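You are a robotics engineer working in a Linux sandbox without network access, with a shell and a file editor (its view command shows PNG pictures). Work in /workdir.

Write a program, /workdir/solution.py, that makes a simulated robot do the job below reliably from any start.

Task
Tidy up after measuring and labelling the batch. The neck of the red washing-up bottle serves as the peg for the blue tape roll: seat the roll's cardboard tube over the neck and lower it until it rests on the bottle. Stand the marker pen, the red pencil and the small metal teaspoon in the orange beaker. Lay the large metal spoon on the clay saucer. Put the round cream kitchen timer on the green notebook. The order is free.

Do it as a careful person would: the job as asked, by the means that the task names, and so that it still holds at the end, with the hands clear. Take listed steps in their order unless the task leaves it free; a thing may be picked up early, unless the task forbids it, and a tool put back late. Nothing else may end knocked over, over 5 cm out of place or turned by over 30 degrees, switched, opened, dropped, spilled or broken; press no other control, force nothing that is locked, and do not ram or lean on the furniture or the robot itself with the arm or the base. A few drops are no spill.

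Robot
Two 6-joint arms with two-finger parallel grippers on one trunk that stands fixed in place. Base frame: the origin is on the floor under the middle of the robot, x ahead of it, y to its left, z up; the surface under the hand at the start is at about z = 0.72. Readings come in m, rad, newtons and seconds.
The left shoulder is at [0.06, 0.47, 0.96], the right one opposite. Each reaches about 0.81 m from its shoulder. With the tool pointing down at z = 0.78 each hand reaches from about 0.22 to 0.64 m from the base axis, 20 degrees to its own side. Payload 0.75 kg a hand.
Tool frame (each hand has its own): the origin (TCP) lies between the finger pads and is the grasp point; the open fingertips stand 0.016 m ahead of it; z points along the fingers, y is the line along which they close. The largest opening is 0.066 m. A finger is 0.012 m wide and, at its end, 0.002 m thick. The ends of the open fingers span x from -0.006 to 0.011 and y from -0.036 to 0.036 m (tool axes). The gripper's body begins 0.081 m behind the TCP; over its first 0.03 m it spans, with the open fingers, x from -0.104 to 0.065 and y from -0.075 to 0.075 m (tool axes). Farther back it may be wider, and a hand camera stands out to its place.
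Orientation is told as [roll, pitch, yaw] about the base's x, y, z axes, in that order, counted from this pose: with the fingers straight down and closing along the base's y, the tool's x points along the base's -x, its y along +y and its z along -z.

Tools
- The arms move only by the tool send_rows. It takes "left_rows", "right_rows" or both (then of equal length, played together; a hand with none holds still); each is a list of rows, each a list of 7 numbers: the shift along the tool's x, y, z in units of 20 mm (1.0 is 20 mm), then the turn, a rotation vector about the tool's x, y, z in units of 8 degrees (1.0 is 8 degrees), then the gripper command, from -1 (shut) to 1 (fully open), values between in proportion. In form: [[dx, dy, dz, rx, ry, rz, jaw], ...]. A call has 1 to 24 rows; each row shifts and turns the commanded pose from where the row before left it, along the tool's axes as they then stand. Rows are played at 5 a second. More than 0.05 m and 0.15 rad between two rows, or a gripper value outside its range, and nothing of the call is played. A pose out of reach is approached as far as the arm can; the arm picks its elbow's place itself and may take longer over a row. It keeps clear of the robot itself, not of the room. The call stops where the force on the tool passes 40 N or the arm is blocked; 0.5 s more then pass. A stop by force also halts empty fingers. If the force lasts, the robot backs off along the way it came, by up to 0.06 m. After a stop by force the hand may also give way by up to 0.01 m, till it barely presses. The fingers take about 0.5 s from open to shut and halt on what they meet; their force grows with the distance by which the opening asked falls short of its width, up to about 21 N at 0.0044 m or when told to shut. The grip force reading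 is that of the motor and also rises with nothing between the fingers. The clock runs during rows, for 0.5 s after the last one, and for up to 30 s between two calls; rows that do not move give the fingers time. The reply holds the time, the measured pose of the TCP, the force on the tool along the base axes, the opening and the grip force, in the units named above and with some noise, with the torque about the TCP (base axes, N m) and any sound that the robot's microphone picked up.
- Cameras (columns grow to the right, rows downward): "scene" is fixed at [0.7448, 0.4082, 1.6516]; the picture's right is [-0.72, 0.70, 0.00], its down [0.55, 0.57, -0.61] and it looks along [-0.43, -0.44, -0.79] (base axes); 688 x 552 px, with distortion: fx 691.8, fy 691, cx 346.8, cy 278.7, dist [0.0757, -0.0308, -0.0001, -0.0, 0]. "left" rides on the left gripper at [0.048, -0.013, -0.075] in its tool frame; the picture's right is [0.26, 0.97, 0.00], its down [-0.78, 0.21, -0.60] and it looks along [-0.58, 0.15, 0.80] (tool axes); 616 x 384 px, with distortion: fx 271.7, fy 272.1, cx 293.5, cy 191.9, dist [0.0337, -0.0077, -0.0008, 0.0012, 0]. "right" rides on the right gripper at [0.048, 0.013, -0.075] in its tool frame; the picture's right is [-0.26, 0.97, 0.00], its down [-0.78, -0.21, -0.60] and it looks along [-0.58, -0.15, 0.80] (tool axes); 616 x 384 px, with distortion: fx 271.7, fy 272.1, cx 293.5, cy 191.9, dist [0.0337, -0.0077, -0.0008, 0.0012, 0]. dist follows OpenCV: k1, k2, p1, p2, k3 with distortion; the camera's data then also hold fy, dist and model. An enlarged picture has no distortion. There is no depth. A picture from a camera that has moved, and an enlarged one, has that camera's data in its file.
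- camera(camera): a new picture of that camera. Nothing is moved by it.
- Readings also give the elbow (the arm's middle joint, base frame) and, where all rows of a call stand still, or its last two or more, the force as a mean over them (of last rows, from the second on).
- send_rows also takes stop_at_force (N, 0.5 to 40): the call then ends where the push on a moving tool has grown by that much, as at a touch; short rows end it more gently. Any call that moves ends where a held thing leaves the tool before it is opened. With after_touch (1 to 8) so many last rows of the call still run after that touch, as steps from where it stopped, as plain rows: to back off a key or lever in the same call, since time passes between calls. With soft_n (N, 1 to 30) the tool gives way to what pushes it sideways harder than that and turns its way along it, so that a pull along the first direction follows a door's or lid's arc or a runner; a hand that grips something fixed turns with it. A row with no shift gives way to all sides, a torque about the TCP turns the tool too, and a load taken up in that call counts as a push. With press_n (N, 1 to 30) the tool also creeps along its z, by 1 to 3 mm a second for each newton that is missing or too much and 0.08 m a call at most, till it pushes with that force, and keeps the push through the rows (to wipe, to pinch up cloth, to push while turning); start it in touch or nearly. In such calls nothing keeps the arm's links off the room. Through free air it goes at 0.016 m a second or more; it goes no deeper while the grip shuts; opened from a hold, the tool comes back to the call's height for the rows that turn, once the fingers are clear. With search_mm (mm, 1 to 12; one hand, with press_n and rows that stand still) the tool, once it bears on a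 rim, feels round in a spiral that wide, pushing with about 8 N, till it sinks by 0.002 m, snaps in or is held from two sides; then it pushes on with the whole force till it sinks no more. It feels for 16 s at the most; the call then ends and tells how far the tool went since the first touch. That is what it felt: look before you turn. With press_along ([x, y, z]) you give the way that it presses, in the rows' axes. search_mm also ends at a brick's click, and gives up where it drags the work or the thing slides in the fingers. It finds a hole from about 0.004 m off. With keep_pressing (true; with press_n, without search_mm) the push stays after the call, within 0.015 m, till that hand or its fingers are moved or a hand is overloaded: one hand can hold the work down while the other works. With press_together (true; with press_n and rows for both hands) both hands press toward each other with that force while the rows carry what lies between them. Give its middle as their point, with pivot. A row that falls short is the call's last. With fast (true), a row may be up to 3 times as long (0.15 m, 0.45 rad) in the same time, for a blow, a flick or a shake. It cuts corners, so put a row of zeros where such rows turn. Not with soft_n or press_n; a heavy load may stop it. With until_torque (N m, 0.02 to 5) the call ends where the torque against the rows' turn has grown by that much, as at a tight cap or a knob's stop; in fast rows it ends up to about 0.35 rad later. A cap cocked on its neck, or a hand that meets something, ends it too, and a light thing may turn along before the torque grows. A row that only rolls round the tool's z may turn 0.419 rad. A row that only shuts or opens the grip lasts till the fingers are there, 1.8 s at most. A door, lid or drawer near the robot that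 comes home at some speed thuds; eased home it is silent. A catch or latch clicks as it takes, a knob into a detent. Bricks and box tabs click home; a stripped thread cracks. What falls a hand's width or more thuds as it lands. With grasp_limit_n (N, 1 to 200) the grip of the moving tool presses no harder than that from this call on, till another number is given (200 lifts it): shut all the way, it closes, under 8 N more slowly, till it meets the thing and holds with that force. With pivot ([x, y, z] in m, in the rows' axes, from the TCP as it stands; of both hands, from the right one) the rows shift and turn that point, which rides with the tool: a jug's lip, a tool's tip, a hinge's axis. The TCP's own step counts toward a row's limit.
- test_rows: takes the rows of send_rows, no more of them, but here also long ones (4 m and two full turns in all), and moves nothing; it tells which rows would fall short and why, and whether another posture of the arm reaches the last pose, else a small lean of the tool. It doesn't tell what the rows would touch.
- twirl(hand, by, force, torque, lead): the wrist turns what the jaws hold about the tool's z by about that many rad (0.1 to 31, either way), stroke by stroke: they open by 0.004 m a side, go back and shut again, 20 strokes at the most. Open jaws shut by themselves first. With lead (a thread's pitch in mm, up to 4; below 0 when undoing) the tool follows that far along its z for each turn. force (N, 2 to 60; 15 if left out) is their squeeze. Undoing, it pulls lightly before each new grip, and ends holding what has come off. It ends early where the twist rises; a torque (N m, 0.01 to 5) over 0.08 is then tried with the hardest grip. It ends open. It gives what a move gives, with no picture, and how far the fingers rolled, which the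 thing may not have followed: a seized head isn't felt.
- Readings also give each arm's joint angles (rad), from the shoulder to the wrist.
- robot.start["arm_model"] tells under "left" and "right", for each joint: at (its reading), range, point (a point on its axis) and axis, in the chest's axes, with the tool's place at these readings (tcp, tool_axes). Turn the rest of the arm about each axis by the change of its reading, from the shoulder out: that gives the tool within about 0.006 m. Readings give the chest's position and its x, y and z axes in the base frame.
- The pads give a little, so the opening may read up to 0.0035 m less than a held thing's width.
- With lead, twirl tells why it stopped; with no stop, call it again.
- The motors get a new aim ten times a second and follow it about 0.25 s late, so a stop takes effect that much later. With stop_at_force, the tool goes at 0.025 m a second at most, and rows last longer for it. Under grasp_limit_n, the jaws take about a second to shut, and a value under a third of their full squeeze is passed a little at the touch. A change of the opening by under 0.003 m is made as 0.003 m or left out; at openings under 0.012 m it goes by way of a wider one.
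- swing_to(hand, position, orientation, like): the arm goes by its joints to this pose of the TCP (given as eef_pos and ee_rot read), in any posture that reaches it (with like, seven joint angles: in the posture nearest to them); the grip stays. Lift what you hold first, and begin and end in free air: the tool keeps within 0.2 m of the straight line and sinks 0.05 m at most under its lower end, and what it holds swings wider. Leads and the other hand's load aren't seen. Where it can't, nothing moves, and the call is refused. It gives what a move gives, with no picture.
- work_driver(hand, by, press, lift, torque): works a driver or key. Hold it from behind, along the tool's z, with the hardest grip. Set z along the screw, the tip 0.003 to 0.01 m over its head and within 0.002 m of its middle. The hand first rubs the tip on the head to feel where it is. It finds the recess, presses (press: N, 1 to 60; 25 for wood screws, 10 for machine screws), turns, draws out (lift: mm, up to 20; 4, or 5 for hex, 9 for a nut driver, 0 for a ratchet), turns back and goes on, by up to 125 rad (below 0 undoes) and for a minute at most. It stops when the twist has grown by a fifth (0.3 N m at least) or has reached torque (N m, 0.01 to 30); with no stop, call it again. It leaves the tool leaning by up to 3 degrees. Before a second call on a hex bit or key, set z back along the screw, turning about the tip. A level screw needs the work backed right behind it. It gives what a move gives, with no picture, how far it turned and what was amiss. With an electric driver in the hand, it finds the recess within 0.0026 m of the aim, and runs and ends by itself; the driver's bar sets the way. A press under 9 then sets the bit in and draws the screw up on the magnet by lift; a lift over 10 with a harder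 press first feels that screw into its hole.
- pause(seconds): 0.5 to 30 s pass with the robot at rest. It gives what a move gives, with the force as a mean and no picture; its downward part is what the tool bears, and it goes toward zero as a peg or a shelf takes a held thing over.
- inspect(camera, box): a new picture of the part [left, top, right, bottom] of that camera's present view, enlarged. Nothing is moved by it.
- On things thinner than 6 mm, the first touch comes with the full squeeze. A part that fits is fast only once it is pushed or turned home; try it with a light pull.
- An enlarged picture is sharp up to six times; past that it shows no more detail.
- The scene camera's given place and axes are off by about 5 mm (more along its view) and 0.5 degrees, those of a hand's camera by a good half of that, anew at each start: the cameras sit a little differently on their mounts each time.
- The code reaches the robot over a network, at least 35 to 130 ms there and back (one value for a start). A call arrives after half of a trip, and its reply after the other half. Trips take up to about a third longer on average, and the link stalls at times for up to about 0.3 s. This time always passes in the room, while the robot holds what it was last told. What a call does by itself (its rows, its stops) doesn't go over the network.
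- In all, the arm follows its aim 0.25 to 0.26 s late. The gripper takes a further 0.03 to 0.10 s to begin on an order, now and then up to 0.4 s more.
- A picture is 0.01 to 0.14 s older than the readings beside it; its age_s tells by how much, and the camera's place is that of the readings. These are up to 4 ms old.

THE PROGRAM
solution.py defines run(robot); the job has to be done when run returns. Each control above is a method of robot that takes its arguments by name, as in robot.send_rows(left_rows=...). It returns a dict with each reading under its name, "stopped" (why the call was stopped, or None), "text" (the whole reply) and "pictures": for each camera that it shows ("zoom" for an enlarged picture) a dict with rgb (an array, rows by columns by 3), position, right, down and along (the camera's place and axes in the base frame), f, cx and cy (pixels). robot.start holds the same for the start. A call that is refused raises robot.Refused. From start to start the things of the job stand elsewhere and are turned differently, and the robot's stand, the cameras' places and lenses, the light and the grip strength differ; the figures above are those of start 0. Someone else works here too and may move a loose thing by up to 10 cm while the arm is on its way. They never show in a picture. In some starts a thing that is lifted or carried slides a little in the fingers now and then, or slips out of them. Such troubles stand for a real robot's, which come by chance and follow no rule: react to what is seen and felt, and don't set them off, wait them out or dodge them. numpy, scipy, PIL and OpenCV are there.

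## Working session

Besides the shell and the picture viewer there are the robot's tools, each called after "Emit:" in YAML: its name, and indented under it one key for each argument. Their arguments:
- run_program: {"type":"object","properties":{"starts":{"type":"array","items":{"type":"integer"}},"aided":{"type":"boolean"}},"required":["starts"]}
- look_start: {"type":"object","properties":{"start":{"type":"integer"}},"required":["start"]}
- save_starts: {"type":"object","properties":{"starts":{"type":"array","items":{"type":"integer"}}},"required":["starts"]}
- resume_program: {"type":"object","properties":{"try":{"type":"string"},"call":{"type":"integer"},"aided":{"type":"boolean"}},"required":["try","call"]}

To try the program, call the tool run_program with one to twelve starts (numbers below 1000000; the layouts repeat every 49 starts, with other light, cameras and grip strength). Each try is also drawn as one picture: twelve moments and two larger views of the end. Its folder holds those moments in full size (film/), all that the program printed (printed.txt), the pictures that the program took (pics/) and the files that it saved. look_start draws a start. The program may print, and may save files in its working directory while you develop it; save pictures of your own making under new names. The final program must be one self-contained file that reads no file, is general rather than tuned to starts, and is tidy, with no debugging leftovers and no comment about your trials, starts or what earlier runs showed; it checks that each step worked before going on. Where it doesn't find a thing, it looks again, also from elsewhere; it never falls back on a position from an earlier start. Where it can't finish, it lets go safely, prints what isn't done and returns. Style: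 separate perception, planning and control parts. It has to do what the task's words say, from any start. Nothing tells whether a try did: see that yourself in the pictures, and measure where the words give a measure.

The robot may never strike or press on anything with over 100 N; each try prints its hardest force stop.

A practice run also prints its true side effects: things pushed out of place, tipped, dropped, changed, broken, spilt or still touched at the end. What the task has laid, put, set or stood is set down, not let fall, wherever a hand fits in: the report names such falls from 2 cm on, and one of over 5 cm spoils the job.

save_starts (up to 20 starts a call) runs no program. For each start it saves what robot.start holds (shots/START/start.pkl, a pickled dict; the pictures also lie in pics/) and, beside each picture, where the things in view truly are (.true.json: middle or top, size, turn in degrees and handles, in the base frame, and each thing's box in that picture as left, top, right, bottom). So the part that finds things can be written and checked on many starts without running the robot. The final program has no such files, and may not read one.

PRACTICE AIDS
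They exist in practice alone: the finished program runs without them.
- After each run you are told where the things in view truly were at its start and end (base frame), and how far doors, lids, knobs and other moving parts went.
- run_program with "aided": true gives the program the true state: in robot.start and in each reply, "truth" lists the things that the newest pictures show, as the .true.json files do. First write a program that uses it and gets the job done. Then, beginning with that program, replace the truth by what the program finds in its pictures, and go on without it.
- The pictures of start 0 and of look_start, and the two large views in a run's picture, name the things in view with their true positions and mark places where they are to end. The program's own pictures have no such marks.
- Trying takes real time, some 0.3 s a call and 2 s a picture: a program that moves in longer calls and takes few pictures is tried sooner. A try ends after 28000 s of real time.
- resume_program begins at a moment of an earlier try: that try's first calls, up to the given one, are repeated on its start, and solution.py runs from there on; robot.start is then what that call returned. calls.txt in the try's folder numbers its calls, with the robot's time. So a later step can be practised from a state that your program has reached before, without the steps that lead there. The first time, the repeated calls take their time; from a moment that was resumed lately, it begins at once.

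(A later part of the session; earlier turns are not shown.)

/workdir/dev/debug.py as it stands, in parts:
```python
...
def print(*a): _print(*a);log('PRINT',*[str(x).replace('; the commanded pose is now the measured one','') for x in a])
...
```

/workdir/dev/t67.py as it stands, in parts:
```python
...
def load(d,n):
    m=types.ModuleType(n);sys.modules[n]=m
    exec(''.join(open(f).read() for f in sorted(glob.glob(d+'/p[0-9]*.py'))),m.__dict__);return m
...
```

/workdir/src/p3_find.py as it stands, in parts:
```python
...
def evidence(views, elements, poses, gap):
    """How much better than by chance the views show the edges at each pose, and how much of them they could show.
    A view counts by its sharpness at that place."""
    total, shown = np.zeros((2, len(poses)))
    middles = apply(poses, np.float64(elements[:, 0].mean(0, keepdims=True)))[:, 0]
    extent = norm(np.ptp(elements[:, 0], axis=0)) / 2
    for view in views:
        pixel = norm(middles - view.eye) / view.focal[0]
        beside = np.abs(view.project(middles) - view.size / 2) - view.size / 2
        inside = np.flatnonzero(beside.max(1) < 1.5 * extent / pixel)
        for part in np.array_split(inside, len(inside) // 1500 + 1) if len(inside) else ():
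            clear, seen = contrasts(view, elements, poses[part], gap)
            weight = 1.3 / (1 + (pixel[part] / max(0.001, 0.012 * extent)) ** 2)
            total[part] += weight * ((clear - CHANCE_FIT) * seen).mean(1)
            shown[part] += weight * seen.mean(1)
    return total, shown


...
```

```bash
cd /workdir && cat runs/057_start75/printed.txt; grep -n -E "PLAN|teaspoon" runs/057_start75/log.txt | cut -c1-170 | sed -n 1,40p; diff <(sed -n '/^class Planner/,/^def rolled_flat/p' runs/057_start75/solution.py) <(sed -n '/^class Planner/,/^def rolled_flat/p' dev/solution_v13.py)
```

```text
the teaspoon is not where it was
the right arm has no way to move the teaspoon
the teaspoon is not to be seen
the teaspoon is not to be seen
the teaspoon is not to be seen
not done: the teaspoon is not known to be on or in the beaker
2: 189 PLAN teaspoon relay right 1.3 [0.05 0.68 0.69]
3: 207   #3 track teaspoon here 0.07/1.8 other 0.85 by 74 at 365,-88,0 yaw -173 moved 0.0 DOUBT true 298,-61,7 yaw -175.0 tilt 18
4: 213   #4 track teaspoon here 0.08/1.8 other 0.86 by 74 at 365,-88,0 yaw -173 moved 0.0 DOUBT true 298,-61,7 yaw -175.0 tilt 18
5: 213 PRINT the teaspoon is not where it was
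6: 236   #5 track teaspoon here 0.05/0.9 other 0.89 by 72 at 299,-59,0 yaw -176 moved 72.2  true 298,-61,7 yaw -175.0 tilt 18
7: 283   #6 refine teaspoon s 0.72/3.2 at 301,-60,0 yaw -176 moved 2.2  
8: 291 PLAN teaspoon  right 3.3 [0.66 0.34 0.13]
9: 311   #7 track teaspoon here 0.71/1.0 other 0.68 by 52 at 301,-60,0 yaw -176 moved 0.0  
10: 322   #8 track teaspoon here 0.80/0.7 other 0.83 by 5 at 301,-60,0 yaw -176 moved 0.5  
14: 350 PLAN teaspoon  right 2.2 [0.75 0.6  0.35]
16: 360 PLAN teaspoon  none
17: 360 PRINT the right arm has no way to move the teaspoon
18: 362 PLAN teaspoon  none
19: 365 PLAN teaspoon  none
20: 366 PLAN teaspoon relay none
21: 367 PLAN teaspoon relay none
22: 368 PLAN teaspoon relay none
23: 369 PLAN teaspoon relay none
24: 370 PLAN teaspoon relay none
25: 371 PLAN teaspoon relay none
26: 373 PLAN teaspoon relay none
30: 484   #11 track teaspoon here 0.03/0.9 other 0.53 by 170 at 154,-56,0 yaw 84 moved 170.4  true 667,57,65 yaw 122.0 tilt 64
32: 556   #13 refine teaspoon s 0.31/2.7 DOUBT true 667,57,65 yaw 122.0 tilt 64
33: 661   #14 find teaspoon s 0.50/1.2 s 0.35/4.1 DOUBT true 667,57,65 yaw 122.0 tilt 64
34: 661 PRINT the teaspoon is not to be seen
35: 662 PLAN marker relay left 0.2 [0.68 0.53 0.34]
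42: 740   #18 find teaspoon s 0.62/0.9 at 812,403,0 yaw 127 moved 0.0  
44: 786 PLAN marker  left 0.6 [0.72 0.57 0.18]
50: 870 PLAN pencil relay left 0.2 [0.67 0.51 0.31]
58: 992 PLAN pencil  left 1.2 [0.62 0.58 0.29]
65:1118   #35 refine teaspoon s 0.40/2.0 DOUBT true 668,58,65 yaw 122.0 tilt 64
66:1220   #36 find teaspoon s 0.46/0.9 s 0.36/2.7 DOUBT true 668,58,65 yaw 122.0 tilt 64
67:1220 PRINT the teaspoon is not to be seen
68:1326   #37 find teaspoon s 0.58/1.0 s 0.58/1.0 at 809,404,0 yaw 128 moved 0.0  
69:1366   #38 refine teaspoon s 0.40/1.9 DOUBT true 668,58,65 yaw 122.0 tilt 64
70:1366 PRINT the teaspoon is not to be seen
71:1366 PRINT not done: the teaspoon is not known to be on or in the beaker
```

```bash
sleep 570; cat /workdir/dev/t93.out | sed 's/np.float64//g'
```

```text
060_start229 30s {'notebook': (4.3)}
063_start48 55s {'notebook': (6.5)}
060_start218 21s {'notebook': (4.8)}
060_start216 21s {'notebook': (5.2)}
060_start199 41s {'notebook': (4.7)}
060_start172 23s {}
060_start110 23s {}
059_start182 25s {}
059_start181 22s {}
059_start179 23s {'notebook': (4.8)}
059_start178 27s {'notebook': (5.1)}
059_start175 24s {}
059_start173 22s {'notebook': (4.9)}
059_start171 23s {'notebook': (7.7)}
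058_start79 19s {'notebook': (5.4)}
058_start80 34s {'notebook': (6.0)}
058_start74 23s {}
057_start78 22s {}
057_start75 22s {'notebook': (5.4)}
057_start73 33s {'notebook': (4.1)}
056_start83 22s {}
056_start82 24s {}
056_start77 26s {}
056_start76 24s {}
056_start33 22s {'notebook': (4.2)}
056_start32 22s {'notebook': (5.3)}
052_start215 23s {'notebook': (6.3)}
052_start208 35s {}
052_start198 26s {}
052_start169 18s {}
052_start170 24s {}
052_start168 21s {}
052_start167 20s {'notebook': (4.1)}
051_start165 20s {'notebook': (5.2)}
```

```bash
cd /workdir/dev; for i in $(seq 114); do pgrep -f t93.py >/dev/null || break; sleep 5; done; wc -l t93.out
```

```text
75 t93.out
```

```bash
cd /workdir/dev; for i in $(seq 110); do pgrep -f t93.py >/dev/null || break; sleep 5; done; python - <<'E'
import pickle,numpy as np
np.set_printoptions(precision=2,suppress=True,linewidth=200)
R=pickle.load(open('t93.pkl','rb'));print(len(R))
for k in R[0][1]:
    e=np.array([r[1][k] for r in R]);print(k,'err p50/p90/max',np.percentile(e,[50,90,100]),[ (r[0],round(r[1][k],1)) for r in R if r[1][k]>(9 if k=='notebook' else 4)])
for k in ('marker','pencil','spoon','teaspoon'):
    A=np.array([r[2][k] for r in R if k in r[2]]);N=[r[0] for r in R if k in r[2]]
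    ratio=np.maximum(A[:,3],0)/A[:,0];z=np.maximum(A[:,3],0)/np.sqrt(np.maximum(A[:,4],.35))/(A[:,0]/np.sqrt(np.maximum(A[:,1],.35)));f=np.maximum(A[:,5]-.3,0)/(A[:,2]-.3)
    print(k,'true fit min',A[:,2].min().round(2),'phantom/true: evidence',np.sort(ratio)[-4:],'z',np.sort(z)[-4:],'fit',np.sort(f)[-4:])
    for i in np.argsort(-ratio)[:2]: print('    ',N[i],A[i])
E
```

```text
82
bottle err p50/p90/max [1.   1.89 2.59] []
beaker err p50/p90/max [0.72 1.57 2.17] []
timer err p50/p90/max [0.92 2.03 3.11] []
tape err p50/p90/max [0.42 0.99 1.46] []
saucer err p50/p90/max [0.99 2.09 3.36] []
notebook err p50/p90/max [3.55 5.74 7.66] []
marker err p50/p90/max [1.08 1.68 2.15] []
pencil err p50/p90/max [0.61 1.23 1.71] []
spoon err p50/p90/max [1.05 2.11 3.71] []
teaspoon err p50/p90/max [0.91 1.98 2.56] []
marker true fit min 0.68 phantom/true: evidence [0.06 0.07 0.08 0.08] z [0.12 0.14 0.17 0.18] fit [0.28 0.28 0.36 0.43]
     049_start120 [0.78 1.52 0.81 0.07 0.17 0.49]
     051_start159 [0.9  2.   0.75 0.07 0.33 0.49]
pencil true fit min 0.64 phantom/true: evidence [0.   0.   0.   0.01] z [0.   0.   0.   0.02] fit [0.   0.   0.   0.06]
     058_start79 [0.96 2.19 0.74 0.01 0.07 0.33]
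     063_start48 [ 1.53  3.1   0.79 -0.04  0.12  0.2 ]
spoon true fit min 0.66 phantom/true: evidence [0.86 0.91 1.06 1.38] z [0.64 0.75 0.81 0.87] fit [0.65 0.66 0.69 0.72]
     051_start163 [0.9  2.19 0.71 1.24 6.43 0.49]
     063_start48 [0.89 2.47 0.66 0.95 3.65 0.56]
teaspoon true fit min 0.63 phantom/true: evidence [0.29 0.32 0.36 0.43] z [0.41 0.43 0.45 0.48] fit [0.69 0.71 0.73 0.74]
     056_start83 [1.23 2.72 0.75 0.52 2.1  0.55]
     051_start166 [1.56 3.06 0.81 0.56 2.53 0.52]
```

```bash
cd /workdir && ls && wc -l src/*.py && cat build.sh && cat src/p7_job.py
```

```text
__pycache__
build.sh
dev
log.txt
pics
runs
shots
solution.py
src
start0
   188 src/p0_head.py
   101 src/p1_kin.py
   355 src/p2_view.py
   353 src/p3_find.py
   217 src/p3_world.py
   133 src/p4_space.py
   353 src/p5_plan.py
   206 src/p6_ctrl.py
   324 src/p7_job.py
  2230 total
#!/bin/bash
cd /workdir; cat src/p[0-9]*.py "$@" > solution.py; python -m py_compile solution.py && wc -l solution.py


# ======================================================================================
# The job
# ======================================================================================

PARK = np.array([0, -0.9, 2.2, 0, 1.6, 0])


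class Worker:
    """Looks, plans and moves, one chore and one arm at a time, and checks each step."""

    ROUNDS, ATTEMPTS = 3, 5

    def __init__(self, robot):
        self.rig, self.world, self.chores = Rig(robot), World(), all_chores()
        self.arms = list(self.rig.arms.values())
        self.held, self.hold, self.taken_from = None, None, None
        self.tours, self.backdrop = 0, None

    # ---------------------------------------------------------------- moving

    def space(self, arm, extra=()):
        load = carried(self.hold, self.world.shapes[self.held].balls) if self.held else NO_BALLS
        return Space(arm.side, arm.model, self.world.obstacles(arm.side, [self.held]) + list(extra), arm.opening, load)

    def go(self, arm, q, extra=()):
        if arm.adrift:
            with tolerated():
                arm.retake_aim()
        for corner in self.space(arm, extra).route(arm.q, q):
            arm.follow([corner], 0.2 if self.held else 0.3)

    def slide(self, arm, poses, speed):
        """Take the tool straight from pose to pose."""
        path = [arm.q]
        for T in poses:
            path += list(line(arm.model, path[-1], T))
        arm.follow(path[1:], speed)

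    def rise(self, arm, height):
        self.slide(arm, [shift(UP * height) @ arm.pose], 0.08)

    def park(self, arm):
        """Out of the way and out of the scene camera's sight, with the jaws open."""
        other = next(each for each in self.arms if each is not arm)
        for attempt in range(3):
            with tolerated():
                if attempt:
                    self.rise(arm, 0.04)
                if effort(arm.q - PARK) > 0.05:
                    self.go(arm, PARK, as_prisms(other.balls()[::2]))
                if arm.jaw < 1:
                    arm.set_jaws(FULL_OPENING)
                return
        raise Trouble(f"the {arm.side} arm cannot get out of the way")

    # ---------------------------------------------------------------- looking

    def table_view(self):
        area = raster((0.17, -0.62), (0.78, 0.45), 0.02).reshape(-1, 3)
        self.backdrop = self.rig.scene_view(np.vstack([area, area[area[:, 0] > 0.45] + UP * 0.22]), 3)
        return self.backdrop

    def tour(self, arm, targets, count, calibrating=False):
        """Hand pictures that show the targets from close by or, while calibrating, teach most about the arm."""
        self.tours += 1
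        postures, sharpness = lookouts(self.space(arm), self.rig.lenses[arm.side], targets, self.tours)
        views, wanted = [], np.ones(len(targets))
        for k in range(count):
            if not sharpness.any():
                break
            worth = -0.25 * effort(postures - arm.q)
            if calibrating:
                worth += np.log(np.minimum((sharpness > 0).sum(1), 200) + 1) * (1.2 if k < 3 else 0.7)
                worth += np.log(self.rig.calibration.doubt(arm.side, postures))
            else:
                worth += np.log(sharpness @ wanted + 1e-6)
                wanted *= 1 - sharpness[worth.argmax()]
            q, eyes = postures[worth.argmax()], self.rig.calibration.camera(arm.side, postures)[:, :3, 3]
            apart = (effort(postures - q) if calibrating else norm(eyes - eyes[worth.argmax()])) > 0.12
            postures, sharpness = postures[apart], sharpness[apart]
            with tolerated():
                self.go(arm, q)
                views.append(self.rig.hand_view(arm))
        self.park(arm)
        return views

    def explore(self):
        """Find everything, and learn where the hands truly are."""
        rig, world = self.rig, self.world
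        for arm in self.arms:
            self.park(arm)
        before = self.table_view()
        world.survey([before], world.things)
        rig.grain = GrainMap(before)
        for name in world.poses:
            rig.grain.leave_out(corners_of(world.solids(name)))
        grain = rig.grain.points[::25, ::25][rig.grain.seen[::25, ::25]]
        views = [view for arm in self.arms for view in self.tour(arm, grain, 8, calibrating=True)]
        self.world = world = World()
        world.survey([before] + views, world.shapes)
        world.survey([self.table_view()], world.things)
        self.seek(world.shapes)
        world.unexplored.clear()

    def seek(self, names):
        """Look from several sides at those things that are little known, and sweep the table for missing ones."""
        views = self.make_sure(names)
        missing = [name for name in names if not self.world.knows(name)]
        if missing:
            table = raster((0.2, -0.6), (0.7, 0.42), 0.03).reshape(-1, 3)
            views += [view for arm in self.arms for view in self.tour(arm, table, 6)]
            self.world.survey([self.table_view()] + views, missing)
            self.make_sure(missing)

    def make_sure(self, names):
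        world, views = self.world, []
        for name in names:
            if world.knows(name) and name not in BYSTANDERS and len(world.witnesses[name]) < 3:
                arm = self.rig.arms["left" if world.poses[name][1, 3] > 0 else "right"]
                views += self.tour(arm, corners_of(world.solids(name))[::6], 3)
                world.refine(name, [self.table_view()] + views)
        return views

    def look(self, arm, name, at_load=False):
        """Look closely at a thing and, if asked, at how the hand holds its load. Tells how far the thing has moved."""
        world, before = self.world, self.world.poses[name]
        surroundings = before[:3, 3] + circle(12) * 0.15
        points = np.vstack([surroundings, corners_of(world.solids(name)), arm.pose[:3, 3] + UP * 0.04])
        for _ in range(2):
            hand, scene = self.rig.hand_view(arm), self.rig.scene_view(points)
            if at_load:
                views = world.unobscured(self.held, [scene.since(self.backdrop), hand.colour_blind()], name)
                self.hold = search_in_hand(world.shapes[self.held], views, arm.pose, self.hold)
            if self.held:
                world.poses[self.held] = arm.pose @ self.hold
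            if name == self.held:
                return 0.0
            world.track(name, [scene, hand], follow=self.held is not None)
            if world.knows(name):
                return displacement(world.shapes[name], before, world.poses[name])
        raise Trouble(f"the {name} is not where it was")

    # ---------------------------------------------------------------- taking and setting down

    def replan(self, chore, arm, plan, goal):
        """The plan as it fits the newest look, or a new one if it has become much worse."""
        planner = Planner(self.world, chore, arm, goal)
        kept = planner.plan(plan.genes, self.hold)
        if kept.cost < min(plan.cost + 2, HOPELESS):
            return replace(kept, cost=plan.cost)
        plan = cheapest([planner], self.hold)
        if plan is None:
            raise Trouble(f"the {arm.side} arm has no way to move the {chore.thing}")
        return plan

    def take(self, chore, arm, plan, goal):
        world = self.world
        for _ in range(5):
            self.go(arm, plan.taking[0])
            self.look(arm, chore.thing)
            plan = self.replan(chore, arm, plan, goal)
            if effort(plan.taking[0] - arm.q) < 0.04:
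                break
        else:
            raise Trouble(f"there is no steady way to take the {chore.thing}")
        arm.set_jaws(chore.opening)
        self.close_in(chore, arm, plan, 0.028)
        self.look(arm, chore.thing)
        if self.close_in(chore, arm, plan, 0.008) > 0.006 or not self.grip(chore, arm, plan):
            world.bad_grasps[chore.thing].append(plan.hold)
            raise Trouble(f"the {arm.side} hand did not get the {chore.thing}")
        self.taken_from = world.poses[chore.thing]
        hold = inverse(arm.pose) @ self.taken_from
        self.held, self.hold = chore.thing, pose(plan.hold[:3, :3], np.where(EY, plan.hold[:3, 3], hold[:3, 3]))
        if not self.lift(chore, arm):
            world.bad_grasps[chore.thing].append(plan.hold)
            raise Trouble(f"the {chore.thing} slid in the fingers and was stood back")
        return plan

    def close_in(self, chore, arm, plan, short):
        """Bring the tool to its grasp, but for a distance short of it. Tells by how much it misses that place."""
        grasp = self.world.poses[chore.thing] @ inverse(plan.hold)
        T = shift(unit(chore.approach(grasp)) * short) @ grasp
        self.slide(arm, [T], 0.06)
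        if short > 0:
            arm.settle(T)
        return norm(arm.pose[:3, 3] - T[:3, 3])

    def grip(self, chore, arm, plan):
        """Go the last bit, deeper after a miss, and shut the jaws in two steps. Tells whether they have the thing."""
        misses = min(len(self.world.bad_grasps[chore.thing]), 2)
        self.close_in(chore, arm, plan, -chore.dive * (1 + misses / 2))
        arm.ease_off()
        arm.set_jaws(chore.widths[1])
        arm.set_jaws(0)
        return chore.widths[0] < arm.opening < chore.widths[1]

    def lift(self, chore, arm):
        """Tells whether the load came up firmly held. A tall one that slides down the fingers is stood back."""
        watchful = chore.tall and len(self.world.bad_grasps[chore.thing]) < 3
        grasp, before = arm.pose, self.rig.glance(arm) if watchful else None
        self.rise(arm, 0.05)
        self.check_grip(arm)
        if watchful and likeness(self.rig.glance(arm), before, corners_of(self.world.solids(self.held))) < 0.4:
            arm.lower(grasp)
            self.held = self.hold = None
        return self.held is not None

    def check_grip(self, arm):
        """The jaws tell whether the load is still there, and whether a flat handle has rolled over in them."""
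        if arm.opening < EMPTY:
            raise Trouble(f"the {self.held} has slipped out of the grip")
        if arm.opening < 0.003:
            self.hold = rolled_flat(self.world.shapes[self.held], self.hold)

    def set_down(self, chore, arm, plan, goal):
        world, watched = self.world, chore.host if goal is None else chore.thing
        for _ in range(6):
            plan = self.replan(chore, arm, plan, goal)
            self.go(arm, plan.setting[0])
            self.check_grip(arm)
            world.poses[self.held] = arm.pose @ self.hold
            moved = self.look(arm, watched, at_load=True) > 0.006
            plan = self.replan(chore, arm, plan, goal)
            if moved or effort(plan.setting[0] - arm.q) > 0.04:
                continue
            *way, final, first, second = arm.model.forward(plan.setting)
            self.slide(arm, way[:1], 0.06)
            arm.settle(way[0], 0.002)
            self.slide(arm, way[1:], 0.08)
            arm.settle(way[-1], 0.002, 3)
            self.check_grip(arm)
            if self.look(arm, watched) < chore.play:
                break
            self.slide(arm, way[::-1], 0.08)
        else:
            raise Trouble(f"the {chore.thing} cannot be lined up with its place")
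        above = arm.lower(final)
        self.check_grip(arm)
        if goal is None and above > chore.early:
            raise Trouble(f"the {chore.thing} met something on its way down")
        first, second = shift(UP * above) @ [first, second]
        if goal is None:
            on_host = inverse(world.poses[chore.host]) @ arm.pose @ self.hold
            world.suppose_on(chore.thing, chore.host, chore.rests(on_host))
        else:
            world.suppose(chore.thing, goal)
        self.held = self.hold = None
        arm.set_jaws(chore.loosened)
        self.slide(arm, [first], 0.06)
        arm.settle(first, 0.005, 2)
        self.slide(arm, [second], 0.08)

    def back_off(self, arm):
        """Straight up, till the load is above whatever it is in or on."""
        height = 0.04
        if self.held:
            space, balls = self.space(arm), carried(arm.pose @ self.hold, self.world.shapes[self.held].balls)
            heights = np.arange(0.02, 0.16, 0.01)
            beside = np.vstack([np.zeros(3), circle(8) * 0.02])
            gaps = space.gap(carried(shift(beside + heights[:, None, None] * UP), balls)).min(1)
            height = heights[np.argmax(gaps > 0.005)]
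        self.rise(arm, height)

    def recover(self, chore, arm):
        """What is still held goes to its host by another way, or else back onto the table, or at the worst straight
        down till it rests. Then the hand lets go."""
        goals = [None, None, self.taken_from, *free_places(self.world, chore.thing, 6)] if self.held else []
        while self.held and arm.opening > EMPTY and goals:
            goal = goals.pop(0)
            plan = cheapest([Planner(self.world, chore, arm, goal)], self.hold)
            if plan and (goal is not None or self.world.knows(chore.host)):
                with tolerated():
                    self.back_off(arm)
                    return self.set_down(chore, arm, plan, goal)
        if self.held and arm.opening > EMPTY:
            with tolerated():
                arm.lower(shift(UP * (TABLE + TIP - arm.pose[2, 3])) @ arm.pose)
        if self.held:
            self.world.suppose(self.held, self.taken_from)
            self.held = self.hold = None
        if arm.opening < chore.loosened:
            arm.set_jaws(chore.loosened)
        self.back_off(arm)

    # ---------------------------------------------------------------- the whole

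    def attempt(self, chore):
        """One move of a thing, and a look at what came of it."""
        self.seek(sorted({chore.host, chore.thing, *self.world.suspected}))
        for name in (chore.host, chore.thing):
            if not self.world.knows(name):
                raise Impasse(f"the {name} is not to be seen")
        if self.world.done(chore):
            return
        plan, goal = next_move(self.world, chore, self.arms)
        arm = self.rig.arms[plan.side]
        try:
            self.set_down(chore, arm, self.take(chore, arm, plan, goal), goal)
        except Trouble as trouble:
            print(trouble)
            with tolerated():
                self.recover(chore, arm)
        self.park(arm)
        self.world.survey([self.table_view()], self.world.things)

    def work(self):
        self.explore()
        for chore in self.chores * self.ROUNDS:
            with tolerated(Impasse):
                for _ in range(self.ATTEMPTS):
                    if not self.world.done(chore):
                        self.attempt(chore)


def run(robot):
    worker = Worker(robot)
    with tolerated():
        worker.work()
    for chore in worker.chores:
        if not worker.world.done(chore):
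            print(f"not done: the {chore.thing} is not known to be on or in the {chore.host}")
```

```bash
cd /workdir && cat src/p3_world.py
```

```text
# ======================================================================================
# Perception: the state of the table
# ======================================================================================

BYSTANDERS = ("vinegar", "basin")
TWINS = {"spoon": "teaspoon", "teaspoon": "spoon"}
FAR_SIDE = 0.74     # clutter may stand beyond this, unless the job's own things reach out as far


def around(point, reach):
    """Spots on the level of a point, round it."""
    return raster(point[:2] - reach, point[:2] + reach, 0.004, point[2]).reshape(-1, 3)


class World:
    """Where each thing is thought to be. A doubted one was not seen there at the last look.
    Lists of views begin with one of the scene camera."""

    SURE, LIKELY, POSSIBLE = 0.62, 0.52, 0.42   # fits
    UNCHANGED, SHADED = 0.2, 0.55               # shares of a thing's edges that noise, or shadows, may change

    def __init__(self):
        self.shapes = all_shapes()
        self.things = [name for name in self.shapes if name not in BYSTANDERS]
        self.poses, self.hosts, self.doubted = {}, {}, set()
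        self.witnesses = {}     # views that show a thing where it is
        self.last_seen = {}     # the latest scene view that showed it
        self.rests = {}         # the poses, in its host's frame, that it may have come to rest in
        self.suspected = {}     # the hosts of things that seem to have missed them
        self.bad_grasps = {name: [] for name in self.things}    # holds that the hand failed to get
        self.false_alarms = dict.fromkeys(self.shapes, 0)
        self.unexplored = {name for name, shape in self.shapes.items() if shape.height > 0.1}

    def solids(self, name):
        shape, T = self.shapes[name], self.poses[name]
        return placed(shape.solids, T) if T[2, 2] > 0.995 or shape.balls is None else as_prisms(carried(T, shape.balls))

    def obstacles(self, side, without=()):
        """All that an arm must not touch: also the other arm at rest, and wherever a tall thing may stand unseen."""
        far = max([FAR_SIDE] + [T[0, 3] + 0.09 for name, T in self.poses.items() if name in self.things])
        prisms = [prism((far + 0.21, 0), TABLE, 0.95, 0.01, half=(0.2, 1.0)),
                  prism((0.04, -0.47 if side == "left" else 0.47), 1.0, 1.35, 0.09, half=(0.17, 0))]
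        for name in self.unexplored - set(self.poses):
            shape = self.shapes[name]
            low, high = np.array(shape.region)
            prisms.append(prism((low + high) / 2, TABLE, TABLE + shape.height, shape.width, half=(high - low) / 2))
        return prisms + [solid for name in self.poses if name not in without for solid in self.solids(name)]

    def unobscured(self, name, views, host=None):
        """The views without what other things hide. The thing's host hides nothing of it."""
        open_to = {name, host} | self.doubted.difference(self.hosts)
        solids = [corners_of(self.solids(other)) for other in self.poses if other not in open_to]
        return [view.blocked_by(solids) for view in views]

    def knows(self, name):
        return name in self.poses and name not in self.doubted

    def done(self, chore):
        return self.hosts.get(chore.thing) == chore.host and self.knows(chore.thing)

    def believe(self, name, T, views):
        """Take the pose that these views show; what rests on the thing goes along."""
        for guest in [guest for guest, host in self.hosts.items() if host == name]:
            self.poses[guest] = T @ inverse(self.poses[name]) @ self.poses[guest]
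        self.poses[name], self.last_seen[name] = T, views[0]
        showing = [view for view in views[1:] if judge(self.shapes[name], [view], T).shown > 0.1]
        self.witnesses[name] = views[:1] + showing[:10]
        self.doubted.discard(name)

    def imagining(self, name, T):
        """This world as it would be with a thing at pose T."""
        world = copy(self)
        world.poses, world.doubted = {**self.poses, name: T}, self.doubted - {name}
        return world

    def suppose(self, name, T):
        """A thing has been let go on the table, as yet unseen."""
        self.poses[name], self.witnesses[name] = T, []
        self.hosts.pop(name, None)
        self.doubted.discard(name)

    def suppose_on(self, name, host, rests):
        """A thing has been let go on its host, as yet unseen."""
        self.suppose(name, self.poses[host] @ rests[0])
        self.hosts[name], self.rests[name] = host, rests

    def change(self, name, view, T):
        """The share of the edges of a thing at pose T that have changed in a scene view since it was last seen."""
        points, shows = astride(view, self.shapes[name].outline, T[None], 0.001)
        differs, seen = changes(view, self.last_seen[name], points.mean(0)[shows])
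        return differs[seen].mean() if seen.sum() >= 8 else 1.0

    def plausible(self, name, views, spots):
        """Thin things are easily mistaken: they are sought only clear of the others, and where the scene has changed.
        Where the scene camera does not see, it takes a hand's camera."""
        shape = self.shapes[name]
        if not shape.thin:
            return spots
        others = [solid for other in self.poses if other != name and self.knows(other) for solid in self.solids(other)]
        points = spots + UP * 0.008
        keep = distance_to(others, points) > 0.6 * shape.solids[-1][5]
        keep &= np.any([view.sees(points) for view in views], 0)
        if name in self.last_seen:
            differs, seen = changes(views[0], self.last_seen[name], points)
            keep &= differs | ~seen
        return spots[keep]

    def track(self, name, views, follow=True):
        """See whether a thing is still in its place. If it is near there instead, follow it or else doubt it."""
        shape, T, views = self.shapes[name], self.poses[name], self.unobscured(name, views)
        change = self.change(name, views[0], T)
        if change < self.UNCHANGED:
            self.false_alarms[name] += name in self.doubted
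        else:
            here, patience = judge(shape, views, T), 0.15 * self.false_alarms[name]
            if here.shown < 0.18:
                return
            other = self.nearby(name, views)
            here = other if displacement(shape, T, other.T) < 0.004 and other.fit > here.fit else here
            moved = other.fit > max(here.fit + 0.12 + patience, self.LIKELY if change > self.SHADED else CLEAR_FIT)
            if moved and follow:
                return self.believe(name, other.T, views)
            if moved or (change > self.SHADED and here.fit < self.POSSIBLE - patience):
                return self.doubted.add(name)
        self.doubted.discard(name)
        if len(views) > 1:
            self.poses[name] = polish(shape, self.witnesses[name] + views, T, level_moves(shape, T), 0.0015).T
            self.witnesses[name] = self.witnesses[name][:12] + views[1:]

    def nearby(self, name, views):
        """The best sighting of a thing that may have slid."""
        shape, T = self.shapes[name], self.poses[name]
        spots = self.plausible(name, views, around(apply(T, shape.hub * EX[None])[0], 0.13))
        best = strongest([polish(shape, views, T, level_moves(shape, T)), search(shape, views, views, spots)])
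        return self.unturned(name, views, best)

    def unturned(self, name, views, sighting):
        """A bulky thing keeps its turn, unless the views speak against that."""
        shape, T = self.shapes[name], self.poses[name]
        slid = polish(shape, views, pose(T[:3, :3], sighting.T[:3, 3]), level_moves(shape, T)[:2])
        return judge(shape, views, slid.T if slid.fit > sighting.fit - 0.06 and not shape.thin else sighting.T)

    def refine(self, name, views):
        """Place a thing exactly by views from several sides. If they do not bear it out, the sighting was false."""
        shape, host = self.shapes[name], self.suspected.pop(name, None)
        views = self.unobscured(name, views, self.hosts.get(name))
        best = search(shape, views, views, around(apply(self.poses[name], shape.hub * EX[None])[0], 0.025))
        if best.fit > (self.SURE if host else self.LIKELY):
            self.believe(name, self.unturned(name, views, best).T, views)
        elif host:
            self.suppose_on(name, host, self.rests[name])
        elif shape.thin:
            del self.poses[name], self.last_seen[name]
        else:
            self.doubted.add(name)

    def sighting(self, name, views):
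        """The best sighting on the whole table; the first view leads, and if that will not do, all of them."""
        shape, views = self.shapes[name], self.unobscured(name, views)
        step = 0.008 if name in BYSTANDERS else 0.004
        spots = self.plausible(name, views, raster(*shape.region, step).reshape(-1, 3))
        best = search(shape, views[:1], views, spots)
        if len(views) > 1 and (best.fit < self.SURE or name in BYSTANDERS):
            return strongest([best, search(shape, views, views, spots)])
        return best

    def told_apart(self, name, twin, views):
        """Of two missing things that look alike, the first to be sought may take the other's place.
        So they are sought in both orders, and the pair of sightings that explains more decides."""
        mine, theirs = self.sighting(name, views), self.sighting(twin, views)
        left_to_them = self.imagining(name, mine.T).sighting(twin, views)
        left_to_me = self.imagining(twin, theirs.T).sighting(name, views)
        gain = left_to_me.evidence + theirs.evidence - mine.evidence - left_to_them.evidence
        return left_to_me if gain > 0.1 else mine

    def find(self, name, views, least=LIKELY):
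        """Search the table for a thing."""
        alone = name not in TWINS or self.knows(TWINS[name])
        best = self.sighting(name, views) if alone else self.told_apart(name, TWINS[name], views)
        views = self.unobscured(name, views)
        sought_anew = self.shapes[name].thin and name in self.last_seen
        scenery = sought_anew and self.change(name, views[0], best.T) < self.UNCHANGED
        if best.fit > least and not scenery:
            self.hosts.pop(name, None)
            self.believe(name, best.T, views)

    def confirm(self, name, views):
        """See whether a thing rests on its host. In the beaker little of it shows, so it must not lie elsewhere."""
        shape, host = self.shapes[name], self.hosts[name]
        open_views = self.unobscured(name, views, host)
        if host == "beaker":
            self.find(name, views, self.SURE)
            if name not in self.hosts:
                self.suspected[name] = host
        elif not self.witnesses[name] or self.change(name, open_views[0], self.poses[name]) > self.UNCHANGED:
            rests = self.poses[host] @ self.rests[name]
            best = strongest(polish(shape, open_views, T, level_moves(shape, T), 0.006) for T in rests)
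            if best.fit > self.POSSIBLE:
                self.believe(name, best.T, open_views)
            else:
                self.doubted.add(name)

    def survey(self, views, names):
        """Check these things against views of the whole table, and search for those that are missing."""
        for name in sorted(names, key=lambda name: name in self.hosts):
            if name in self.hosts:
                self.confirm(name, views)
            elif name in self.poses:
                self.track(name, views)
            if self.knows(name):
                self.last_seen[name] = self.unobscured(name, views[:1], self.hosts.get(name))[0]
            else:
                self.find(name, views)
            if name in self.suspected and not self.knows(name):
                self.suppose_on(name, self.suspected.pop(name), self.rests[name])
```

```bash
cd /workdir && cat src/p5_plan.py
```

```text
# ======================================================================================
# Planning: how to take each thing and how to set it down
# ======================================================================================

HOPELESS = 10.0


def shortfall(value, wish, least):
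    """A cost that is 0 down to the wished value, 1 at the least value and hopeless below that."""
    lack = np.maximum(wish - value, 0) / (wish - least)
    return np.minimum(lack, 1) ** 2 + (lack > 1) * (HOPELESS + 2 * lack)


def spread(gene, low, high):
    return low + gene * (high - low)


def half_turn(gene):
    return np.pi * (gene > 0.5)


def tilted(toward):
    """Rotations that tilt the vertical toward level vectors, by the angles that their lengths give."""
    return from_rotvec(np.cross(UP, toward).reshape(-1, 3)).reshape(toward.shape + (3,))


def kinship(holds, other):
    """How much (0 to 1) each hold is like another."""
    return np.exp(-np.square((holds - other)[:, :3] / [0.25, 0.25, 0.25, 0.025]).sum((1, 2)))


def pinch(axes, at, height, opening):
    """Tool poses with a point of a thing along x midway between the fingers, and their lowest corner at a height."""
    z = height + 0.0055 * np.abs(axes[:, 2, 0]) + (opening / 2 + 0.002) * np.abs(axes[:, 2, 1])
    tips = np.c_[at[:, 0], (at[:, 2] - z) * axes[:, 2, 1] / axes[:, 1, 1], z]
    return pose(axes, tips - axes @ [0.0025, 0, TIP])


@dataclass(eq=False)
class Chore:
    """A thing and the host where it belongs. Genes from 0 to 1 shape the grasp and the setting down;
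    the fourth and fifth choose between half turns.
    grasps(genes) gives tool poses in the thing's frame and their cost. settings(genes, hold), for the thing's poses
    in the tool frame, gives its way (n, k, 4, 4) in the host's frame and the cost of that."""

    thing: str
    host: str
    opening: float      # of the jaws before the grasp
    widths: tuple       # the readings of the jaws that a good grasp gives
    loosened: float     # of the jaws when they let go
    dive = 0.0          # how far past the planned grasp the fingers are sent, so that they meet the table
    snug = 0.0          # by how much less room than usual the hand has at the host
    play = 0.008        # how far the host may give way while the thing is lowered
    early = 0.05        # how far above its place the thing may come to bear
    round = tall = False

    def approach(self, tool):
        """The offset from which the hand comes to the grasp."""
        return UP * 0.06 + 0 * tool[..., :3, 2]

    def retreat(self, tool, thing):
        """Offsets (n, 2, 3) by which the hand leaves what it has set down."""
        return self.approach(tool)[:, None] * np.array([[0.5], [1.1]])

    def rests(self, T):
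        """Where in the host's frame the thing may come to rest, the likeliest pose first, when let go at pose T."""
        return T[None]

    def as_shift(self):
        """The chore with the holds that serve to bring the thing to another place on the table."""
        return self


@dataclass(eq=False)
class StandStick(Chore):
    """Taken near one end, raised upright and put into the beaker with its foot on the floor."""

    half_length: float
    radius: float       # where it is taken
    foot_radius: float
    insets: tuple       # how far from its end it may be taken
    roll: float         # how far the hand may lean about its length
    middle_roll: float  # the same, where it is taken by its middle
    either_way: bool    # whether either end may go down
    dive: float
    play, early = 0.028, 0.018

    def grasps(self, g):
        lean, roll = spread(g[:, 0], -0.6, 0.87), spread(g[:, 1], -self.roll, self.roll)
        end = half_turn(g[:, 3]) * self.either_way
        axes = turn(0, roll) @ tool_axes(end, lean, half_turn(g[:, 4]))
        at = np.outer((spread(g[:, 2], *self.insets) - self.half_length) * np.cos(end), EX) + UP * self.radius
        cost = (roll / self.roll) ** 2 + 0.6 * (lean / 0.87) ** 2 + 0.5 * (g[:, 2] - 0.5) ** 2
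        return pinch(axes, at, 0.0 if self.dive else 0.002, self.opening), cost

    def settings(self, g, hold):
        tool = inverse(hold)
        down = np.outer(-np.sign(tool[:, 0, 3]), EX)
        ahead = unit(tool[:, :3, 2] * [0, 1, 1])
        upright = np.stack([ahead, np.cross(ahead, down), -down], 1)
        foot = level_vector(g[:, 1] * (0.03 - self.foot_radius), 2 * np.pi * g[:, 2])
        crossing = level_vector(g[:, 3] * (0.035 - self.radius), 2 * np.pi * g[:, 4])
        tilt = (crossing - foot) / BEAKER_RIM
        entry = level_vector(g[:, 5] * 0.02, 2 * np.pi * g[:, 6]) + UP * (BEAKER_RIM + 0.025)
        early = np.linspace(1, 0, 6)[:, None]
        last = foot + np.outer(BEAKER_FLOOR + spread(g[:, 8], 0.006, 0.014), UP)
        feet = early * entry[:, None] + (1 - early) * last[:, None]
        axes = tilted(tilt[:, None] - early * EX * 0.45 * g[:, 7, None, None]) @ upright[:, None]
        ways = pose(axes, feet) @ shift(-down * self.half_length - UP * self.radius)[:, None]
        rolling = (norm(foot + crossing) / 0.04) ** 2 * self.either_way
        cost = 0.5 * np.maximum(1 - norm(tilt) / 0.25, 0) ** 2 + 0.4 * rolling + 0.3 * (g[:, [5, 7, 8]] ** 2).sum(1)
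        return pose(turn(2, 2 * np.pi * g[:, 0]), np.zeros(3))[:, None] @ ways, cost

    def rests(self, T):
        upward = T[:3, 0] * np.sign(T[2, 0])
        foot = apply(T, self.radius * UP[None])[0] - upward * self.half_length
        toward = unit(upward * [1, 1, 0])
        ahead = foot @ toward
        to_rim = np.sqrt(max(ahead ** 2 + (0.0415 - self.radius) ** 2 - norm(foot[:2]) ** 2, 0)) - ahead
        tipping = from_rotvec(np.cross(upward, unit(toward * to_rim + UP * (BEAKER_RIM - BEAKER_FLOOR))))
        return pose(tipping, np.r_[foot[:2], BEAKER_FLOOR]) @ shift(-foot) @ T[None]

    def as_shift(self):
        return replace(self, insets=(0.7 * self.half_length, 1.15 * self.half_length), roll=self.middle_roll)


class LaySpoon(Chore):
    """Taken by the edges of its handle and laid with the bowl on the saucer's floor and the handle on the rim."""

    dive, snug = 0.002, 0.005

    def grasps(self, g):
        lean, roll, along = spread(g[:, 0], -0.75, 0.75), spread(g[:, 1], -0.6, 0.6), spread(g[:, 2], -0.058, -0.012)
        height = np.interp(along, [-0.06, -0.04, 0.0], [0.003, 0.006, 0.0135])
        axes = turn(0, roll) @ tool_axes(0.0, lean, half_turn(g[:, 4]))
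        cost = 2.5 * (roll / 0.6) ** 2 + 0.6 * (lean / 0.75) ** 2 + (g[:, 2] - 0.3) ** 2
        cost += shortfall(height - 0.014 * np.abs(np.sin(roll)), 0.004, 0.001)
        return pinch(axes, np.c_[along, 0 * along, height], 0.0, self.opening), cost

    @staticmethod
    def lying(roll):
        bowl = pose(turn(1, 0.15) @ turn(0, roll), np.multiply.outer(0.007 * np.sin(roll) ** 2, UP) + [0.025, 0, 0.019])
        return bowl @ shift([-0.065, 0, -0.012])

    def settings(self, g, hold):
        roll, heights = spread(g[:, 1], -1.3, 1.3), np.array([0.06, 0.03, 0]) + 0.008 * g[:, 2:3]
        ways = pose(turn(2, 2 * np.pi * g[:, :1]), heights[..., None] * UP) @ self.lying(roll)[:, None]
        return ways, 1.5 * roll ** 2 + 0.4 * g[:, 2] ** 2

    def rests(self, T):
        return pose(turn(2, bearing(T[:3, 0]) + np.array([0, -0.1, 0.1])), -0.002 * UP) @ self.lying(0.0)


class HangTape(Chore):
    """Taken by its wall, with the fingers leaning well past the cap, and lowered over the neck onto the shoulder."""

    SEAT, snug, round = 0.128, 0.005, True

    def grasps(self, g):
        lean = spread(g[:, 1], -1.0, 1.0)
        axes = tool_axes(0.0, lean, half_turn(g[:, 4]))
        tips = np.outer(0.004 * np.sin(lean), EX) + [0, 0.047, 0.021] + axes[:, :, 2] * 0.011
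        around = pose(turn(2, 2 * np.pi * g[:, 0]), np.zeros(3))
        return around @ pose(axes, tips - axes @ [0.0025, 0, TIP]), 4 * shortfall(np.abs(lean), 0.92, 0.4)

    def settings(self, g, hold):
        fingers = inverse(hold)[:, :3, 2] * [1, 1, 0]
        tilt = -fingers[:, None] * 0.5 * g[:, 1, None, None] * np.array([1, 1, 0.5, 0, 0])[:, None]
        heights = np.array([0.25, 0.21, 0.18, 0.155, self.SEAT]) + 0.04 * norm(tilt) + 0.008 * g[:, 2:3]
        ways = pose(turn(2, 2 * np.pi * g[:, :1]) @ tilted(tilt), heights[..., None] * UP)
        return ways, g[:, 1] ** 2 + 3 * g[:, 2] ** 2

    def retreat(self, tool, thing):
        outward = unit((tool[:, :3, 3] - thing[:, :3, 3]) * [1, 1, 0])
        return np.stack([UP * 0.03 + 0 * outward, UP * 0.045 + 0.03 * outward], 1)

    def rests(self, T):
        return pose(tilted(np.vstack([0.11 * k * circle(max(6 * k, 1)) for k in range(6)])), self.SEAT * UP)


class PutTimer(Chore):
    """Taken by its body, under the dial, and set on the middle of the notebook."""

    round = tall = True

    def grasps(self, g):
        axes = tool_axes(2 * np.pi * g[:, 0], spread(g[:, 1], 0.55, 0.9), half_turn(g[:, 4]))
        tips = UP * 0.019 + axes[:, :, 2] * 0.007
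        return pose(axes, tips - axes @ [0.0025, 0, TIP]), 0.8 * (g[:, 1] - 0.65) ** 2

    def settings(self, g, hold):
        aside = level_vector(0.025 * g[:, 1], 2 * np.pi * g[:, 2])
        return pose(turn(2, 2 * np.pi * g[:, :1]), aside[:, None] + np.outer([0.08, 0.058, 0.013], UP)), g[:, 1] ** 2

    def approach(self, tool):
        return -0.06 * tool[..., :3, 2]

    def rests(self, T):
        return shift([[T[0, 3], T[1, 3], 0.013]])


def all_chores():
    return [
        PutTimer("timer", "notebook", opening=FULL_OPENING, widths=(0.054, 0.0635), loosened=FULL_OPENING),
        HangTape("tape", "bottle", opening=0.036, widths=(0.012, 0.022), loosened=0.024),
        LaySpoon("spoon", "saucer", opening=0.024, widths=(EMPTY, 0.013), loosened=0.022),
        StandStick("teaspoon", "beaker", opening=0.024, widths=(EMPTY, 0.012), loosened=0.02, half_length=0.07,
                   radius=0.002, foot_radius=0.012, insets=(0.016, 0.03), roll=0.1, middle_roll=0.42,
                   either_way=False, dive=0.003),
        StandStick("marker", "beaker", opening=0.034, widths=(0.013, 0.023), loosened=0.03, half_length=0.0675,
                   radius=0.009, foot_radius=0.009, insets=(0.012, 0.026), roll=0.35, middle_roll=0.35,
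                   either_way=True, dive=0.0),
        StandStick("pencil", "beaker", opening=0.024, widths=(0.003, 0.011), loosened=0.02, half_length=0.086,
                   radius=0.00375, foot_radius=0.004, insets=(0.018, 0.055), roll=0.16, middle_roll=0.16,
                   either_way=True, dive=0.003)]


@dataclass
class Plan:
    side: str
    genes: np.ndarray
    cost: float
    hold: np.ndarray        # the thing's pose in the tool frame
    taking: np.ndarray      # postures: hovering, halfway, grasping, lifted
    setting: np.ndarray     # postures from the entry to the release, and two of the retreat


class Planner:
    """Breeds grasps and settings of one chore for one arm, for the world as it is known now."""

    GRASP_GENES, GENES = 5, 14

    def __init__(self, world, chore, arm, goal=None):
        """With a goal, the thing is to be laid there on the table instead of on its host."""
        self.chore = chore if goal is None else chore.as_shift()
        self.side, self.model, self.goal = arm.side, arm.model, goal
        self.thing, self.host = world.poses[chore.thing], world.poses.get(chore.host)
        self.load = world.shapes[chore.thing].balls
        self.bad_grasps = world.bad_grasps[chore.thing]
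        self.around = self.beside_host = self.at_host = world.obstacles(arm.side, without=[chore.thing])
        if goal is None:
            self.beside_host = world.obstacles(arm.side, without=[chore.thing, chore.host])
            self.at_host = self.beside_host + shrunk(world.solids(chore.host), chore.snug)

    def ways(self, genes, holds):
        if self.goal is None:
            ways, cost = self.chore.settings(genes[:, self.GRASP_GENES:], holds)
            return self.host @ ways, cost
        turned = pose(turn(2, 2 * np.pi * genes[:, -1:] * self.chore.round), np.outer([0.065, 0.045, 0.001], UP))
        return self.goal @ turned, 0.0

    def stroke(self, T):
        """The easier of the two postures for each series of tool poses (n, k, 4, 4), and its strain."""
        q = self.model.solve_near(T[:, None], self.model.solve(T[:, T.shape[1] // 2])[:, :, None])
        others = np.delete(np.minimum(q - self.model.LOW, self.model.HIGH - q), 2, -1).min((-1, -2))
        strain = (shortfall(others, 0.25, 0.05) + 2 * shortfall(q[..., 2].min(-1), 1.05, 0.5)
                  + shortfall(-q[..., 2].max(-1), -2.35, -2.75) + 0.05 * np.abs(q[..., 3]).max(-1) ** 2
                  + shortfall(-np.abs(np.diff(q[..., 3])).max(-1), -0.15, -0.6))
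        best = strain.argmin(1)
        return q[np.arange(len(q)), best], strain.min(1)

    def rate(self, genes, hold=None):
        """Cost, hold and postures for each set of genes. With a hold given, the thing is in the hand already,
        and less room will do."""
        chore, count = self.chore, len(genes)
        if hold is None:
            grasps, cost = chore.grasps(genes)
            holds, tool = inverse(grasps), self.thing @ grasps
            back = chore.approach(tool)
            offsets = np.stack([back, back / 2, 0 * back, UP * 0.05 + 0 * back], 1)
            taking, strain = self.stroke(shift(offsets) @ tool[:, None])
            cost = cost + strain + sum(1.5 * kinship(holds, bad) for bad in self.bad_grasps)
        else:
            holds, cost, taking = np.broadcast_to(hold, (count, 4, 4)), np.zeros(count), np.zeros((count, 0, 6))
        ways, awkward = self.ways(genes, holds)
        tools = ways @ inverse(holds)[:, None]
        leaving = shift(chore.retreat(tools[:, -1], ways[:, -1])) @ tools[:, -1:]
        setting, strain = self.stroke(np.concatenate([tools, leaving], 1))
        cost = cost + awkward + strain + 0.7 * effort(taking[:, -1:] - setting[:, :1]).sum(1) ** 2

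        chosen = np.argsort(np.maximum(cost, HOPELESS), kind="stable")[:300]
        crowding = np.full(count, 1e3)
        hand, load = Space(self.side, self.model, self.at_host, chore.loosened), carried(ways[chosen], self.load)
        gaps = [hand.clearance(setting[chosen], at_table=self.goal is not None).min(1),
                hand.gap(load[:, :-1]).min(1) + 0.003,
                replace(hand, prisms=self.beside_host).gap(load[:, -1]) + 0.003]
        if hold is None:
            hand = Space(self.side, self.model, self.around, chore.opening)
            gaps.append(np.minimum(hand.clearance(taking[chosen, 1:], at_table=True).min(1),
                                   replace(hand, opening=FULL_OPENING).clearance(taking[chosen, 0]) - 0.005))
        crowding[chosen] = sum(1.5 * shortfall(gap, 0.016, 0.002 if hold is None else -0.002) for gap in gaps)
        return cost + crowding, holds, taking, setting

    def plan(self, genes, hold=None):
        return Plan(self.side, genes, *(part[0] for part in self.rate(genes[None], hold)))

    def best(self, hold=None, seed=0):
        chance = np.random.default_rng(seed)
        genes = chance.random((3000, self.GENES))
        for size in np.geomspace(0.25, 0.02, 16):
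            genes = genes[np.argsort(self.rate(genes, hold)[0])]
            kinds = (genes[:, 3:5] > 0.5) @ [1, 2]
            elders = np.vstack([genes[kinds == kind][:8] for kind in range(4)])
            young, mates = elders[chance.integers(len(elders), size=(2, 268))]
            young = np.where(chance.random(young.shape) < 0.15, mates, young)
            young = young + chance.normal(0, size, young.shape) * (chance.random(young.shape) < 0.4)
            young = np.where(chance.random(young.shape) < 0.03, chance.random(young.shape), young)
            genes = np.vstack([elders, np.where(chance.random(young.shape) < 0.5, young % 1, np.clip(young, 0, 1))])
        return self.plan(genes[self.rate(genes, hold)[0].argmin()], hold)


def cheapest(planners, hold=None, good=3.0):
    """The best plan of some planners, which try again while it is not good. None if all are hopeless."""
    plans = []
    for seed in range(3):
        plans += [planner.best(hold, seed) for planner in planners]
        best = min(plans, key=lambda plan: plan.cost)
        if best.cost < good:
            break
    return best if best.cost < HOPELESS else None


def free_places(world, name, count):
    """Poses on the middle of the table, within reach of both arms, where a thing has room."""
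    chance = np.random.default_rng(0)
    yaws = chance.uniform(-np.pi, np.pi, 400)
    poses = pose(turn(2, yaws), chance.uniform([0.3, -0.25, TABLE], [0.52, 0.25, TABLE], (400, 3)))
    room = least_gap(world.obstacles("left", without=[name]), carried(poses, world.shapes[name].balls))
    return poses[np.argsort(-np.minimum(room, 0.04) + 0.02 * np.abs(poses[:, 1, 3]))[:count]]


def next_move(world, chore, arms):
    """A plan that brings a thing to its host, or else to a place on the table from where one does, and that place."""
    plan = cheapest([Planner(world, chore, arm) for arm in arms])
    if plan:
        return plan, None
    for place in free_places(world, chore.thing, 10):
        later = world.imagining(chore.thing, place)
        plan = cheapest([Planner(world, chore, arm, place) for arm in arms])
        if plan and cheapest([Planner(later, chore, arm) for arm in arms]):
            return plan, place
    raise Impasse(f"no arm has a way to move the {chore.thing}")


def rolled_flat(shape, hold):
    """The hold of a flat handle that has rolled over between the pads, which now lie on its faces."""
    gripped = shape.balls[np.argsort(norm(shape.balls[:, :3] - inverse(hold)[:3, 3]))[:3], :3]
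    face = unit(UP - EX * np.polyfit(gripped[:, 0], gripped[:, 2], 1)[0])
    pad = hold[1, :3] * np.copysign(1, hold[1, :3] @ face)
    roll = from_rotvec(unit(np.cross(face, pad)) * np.arccos(min(face @ pad, 1)))
    return hold @ pose(roll, gripped[0]) @ shift(-gripped[0])
```

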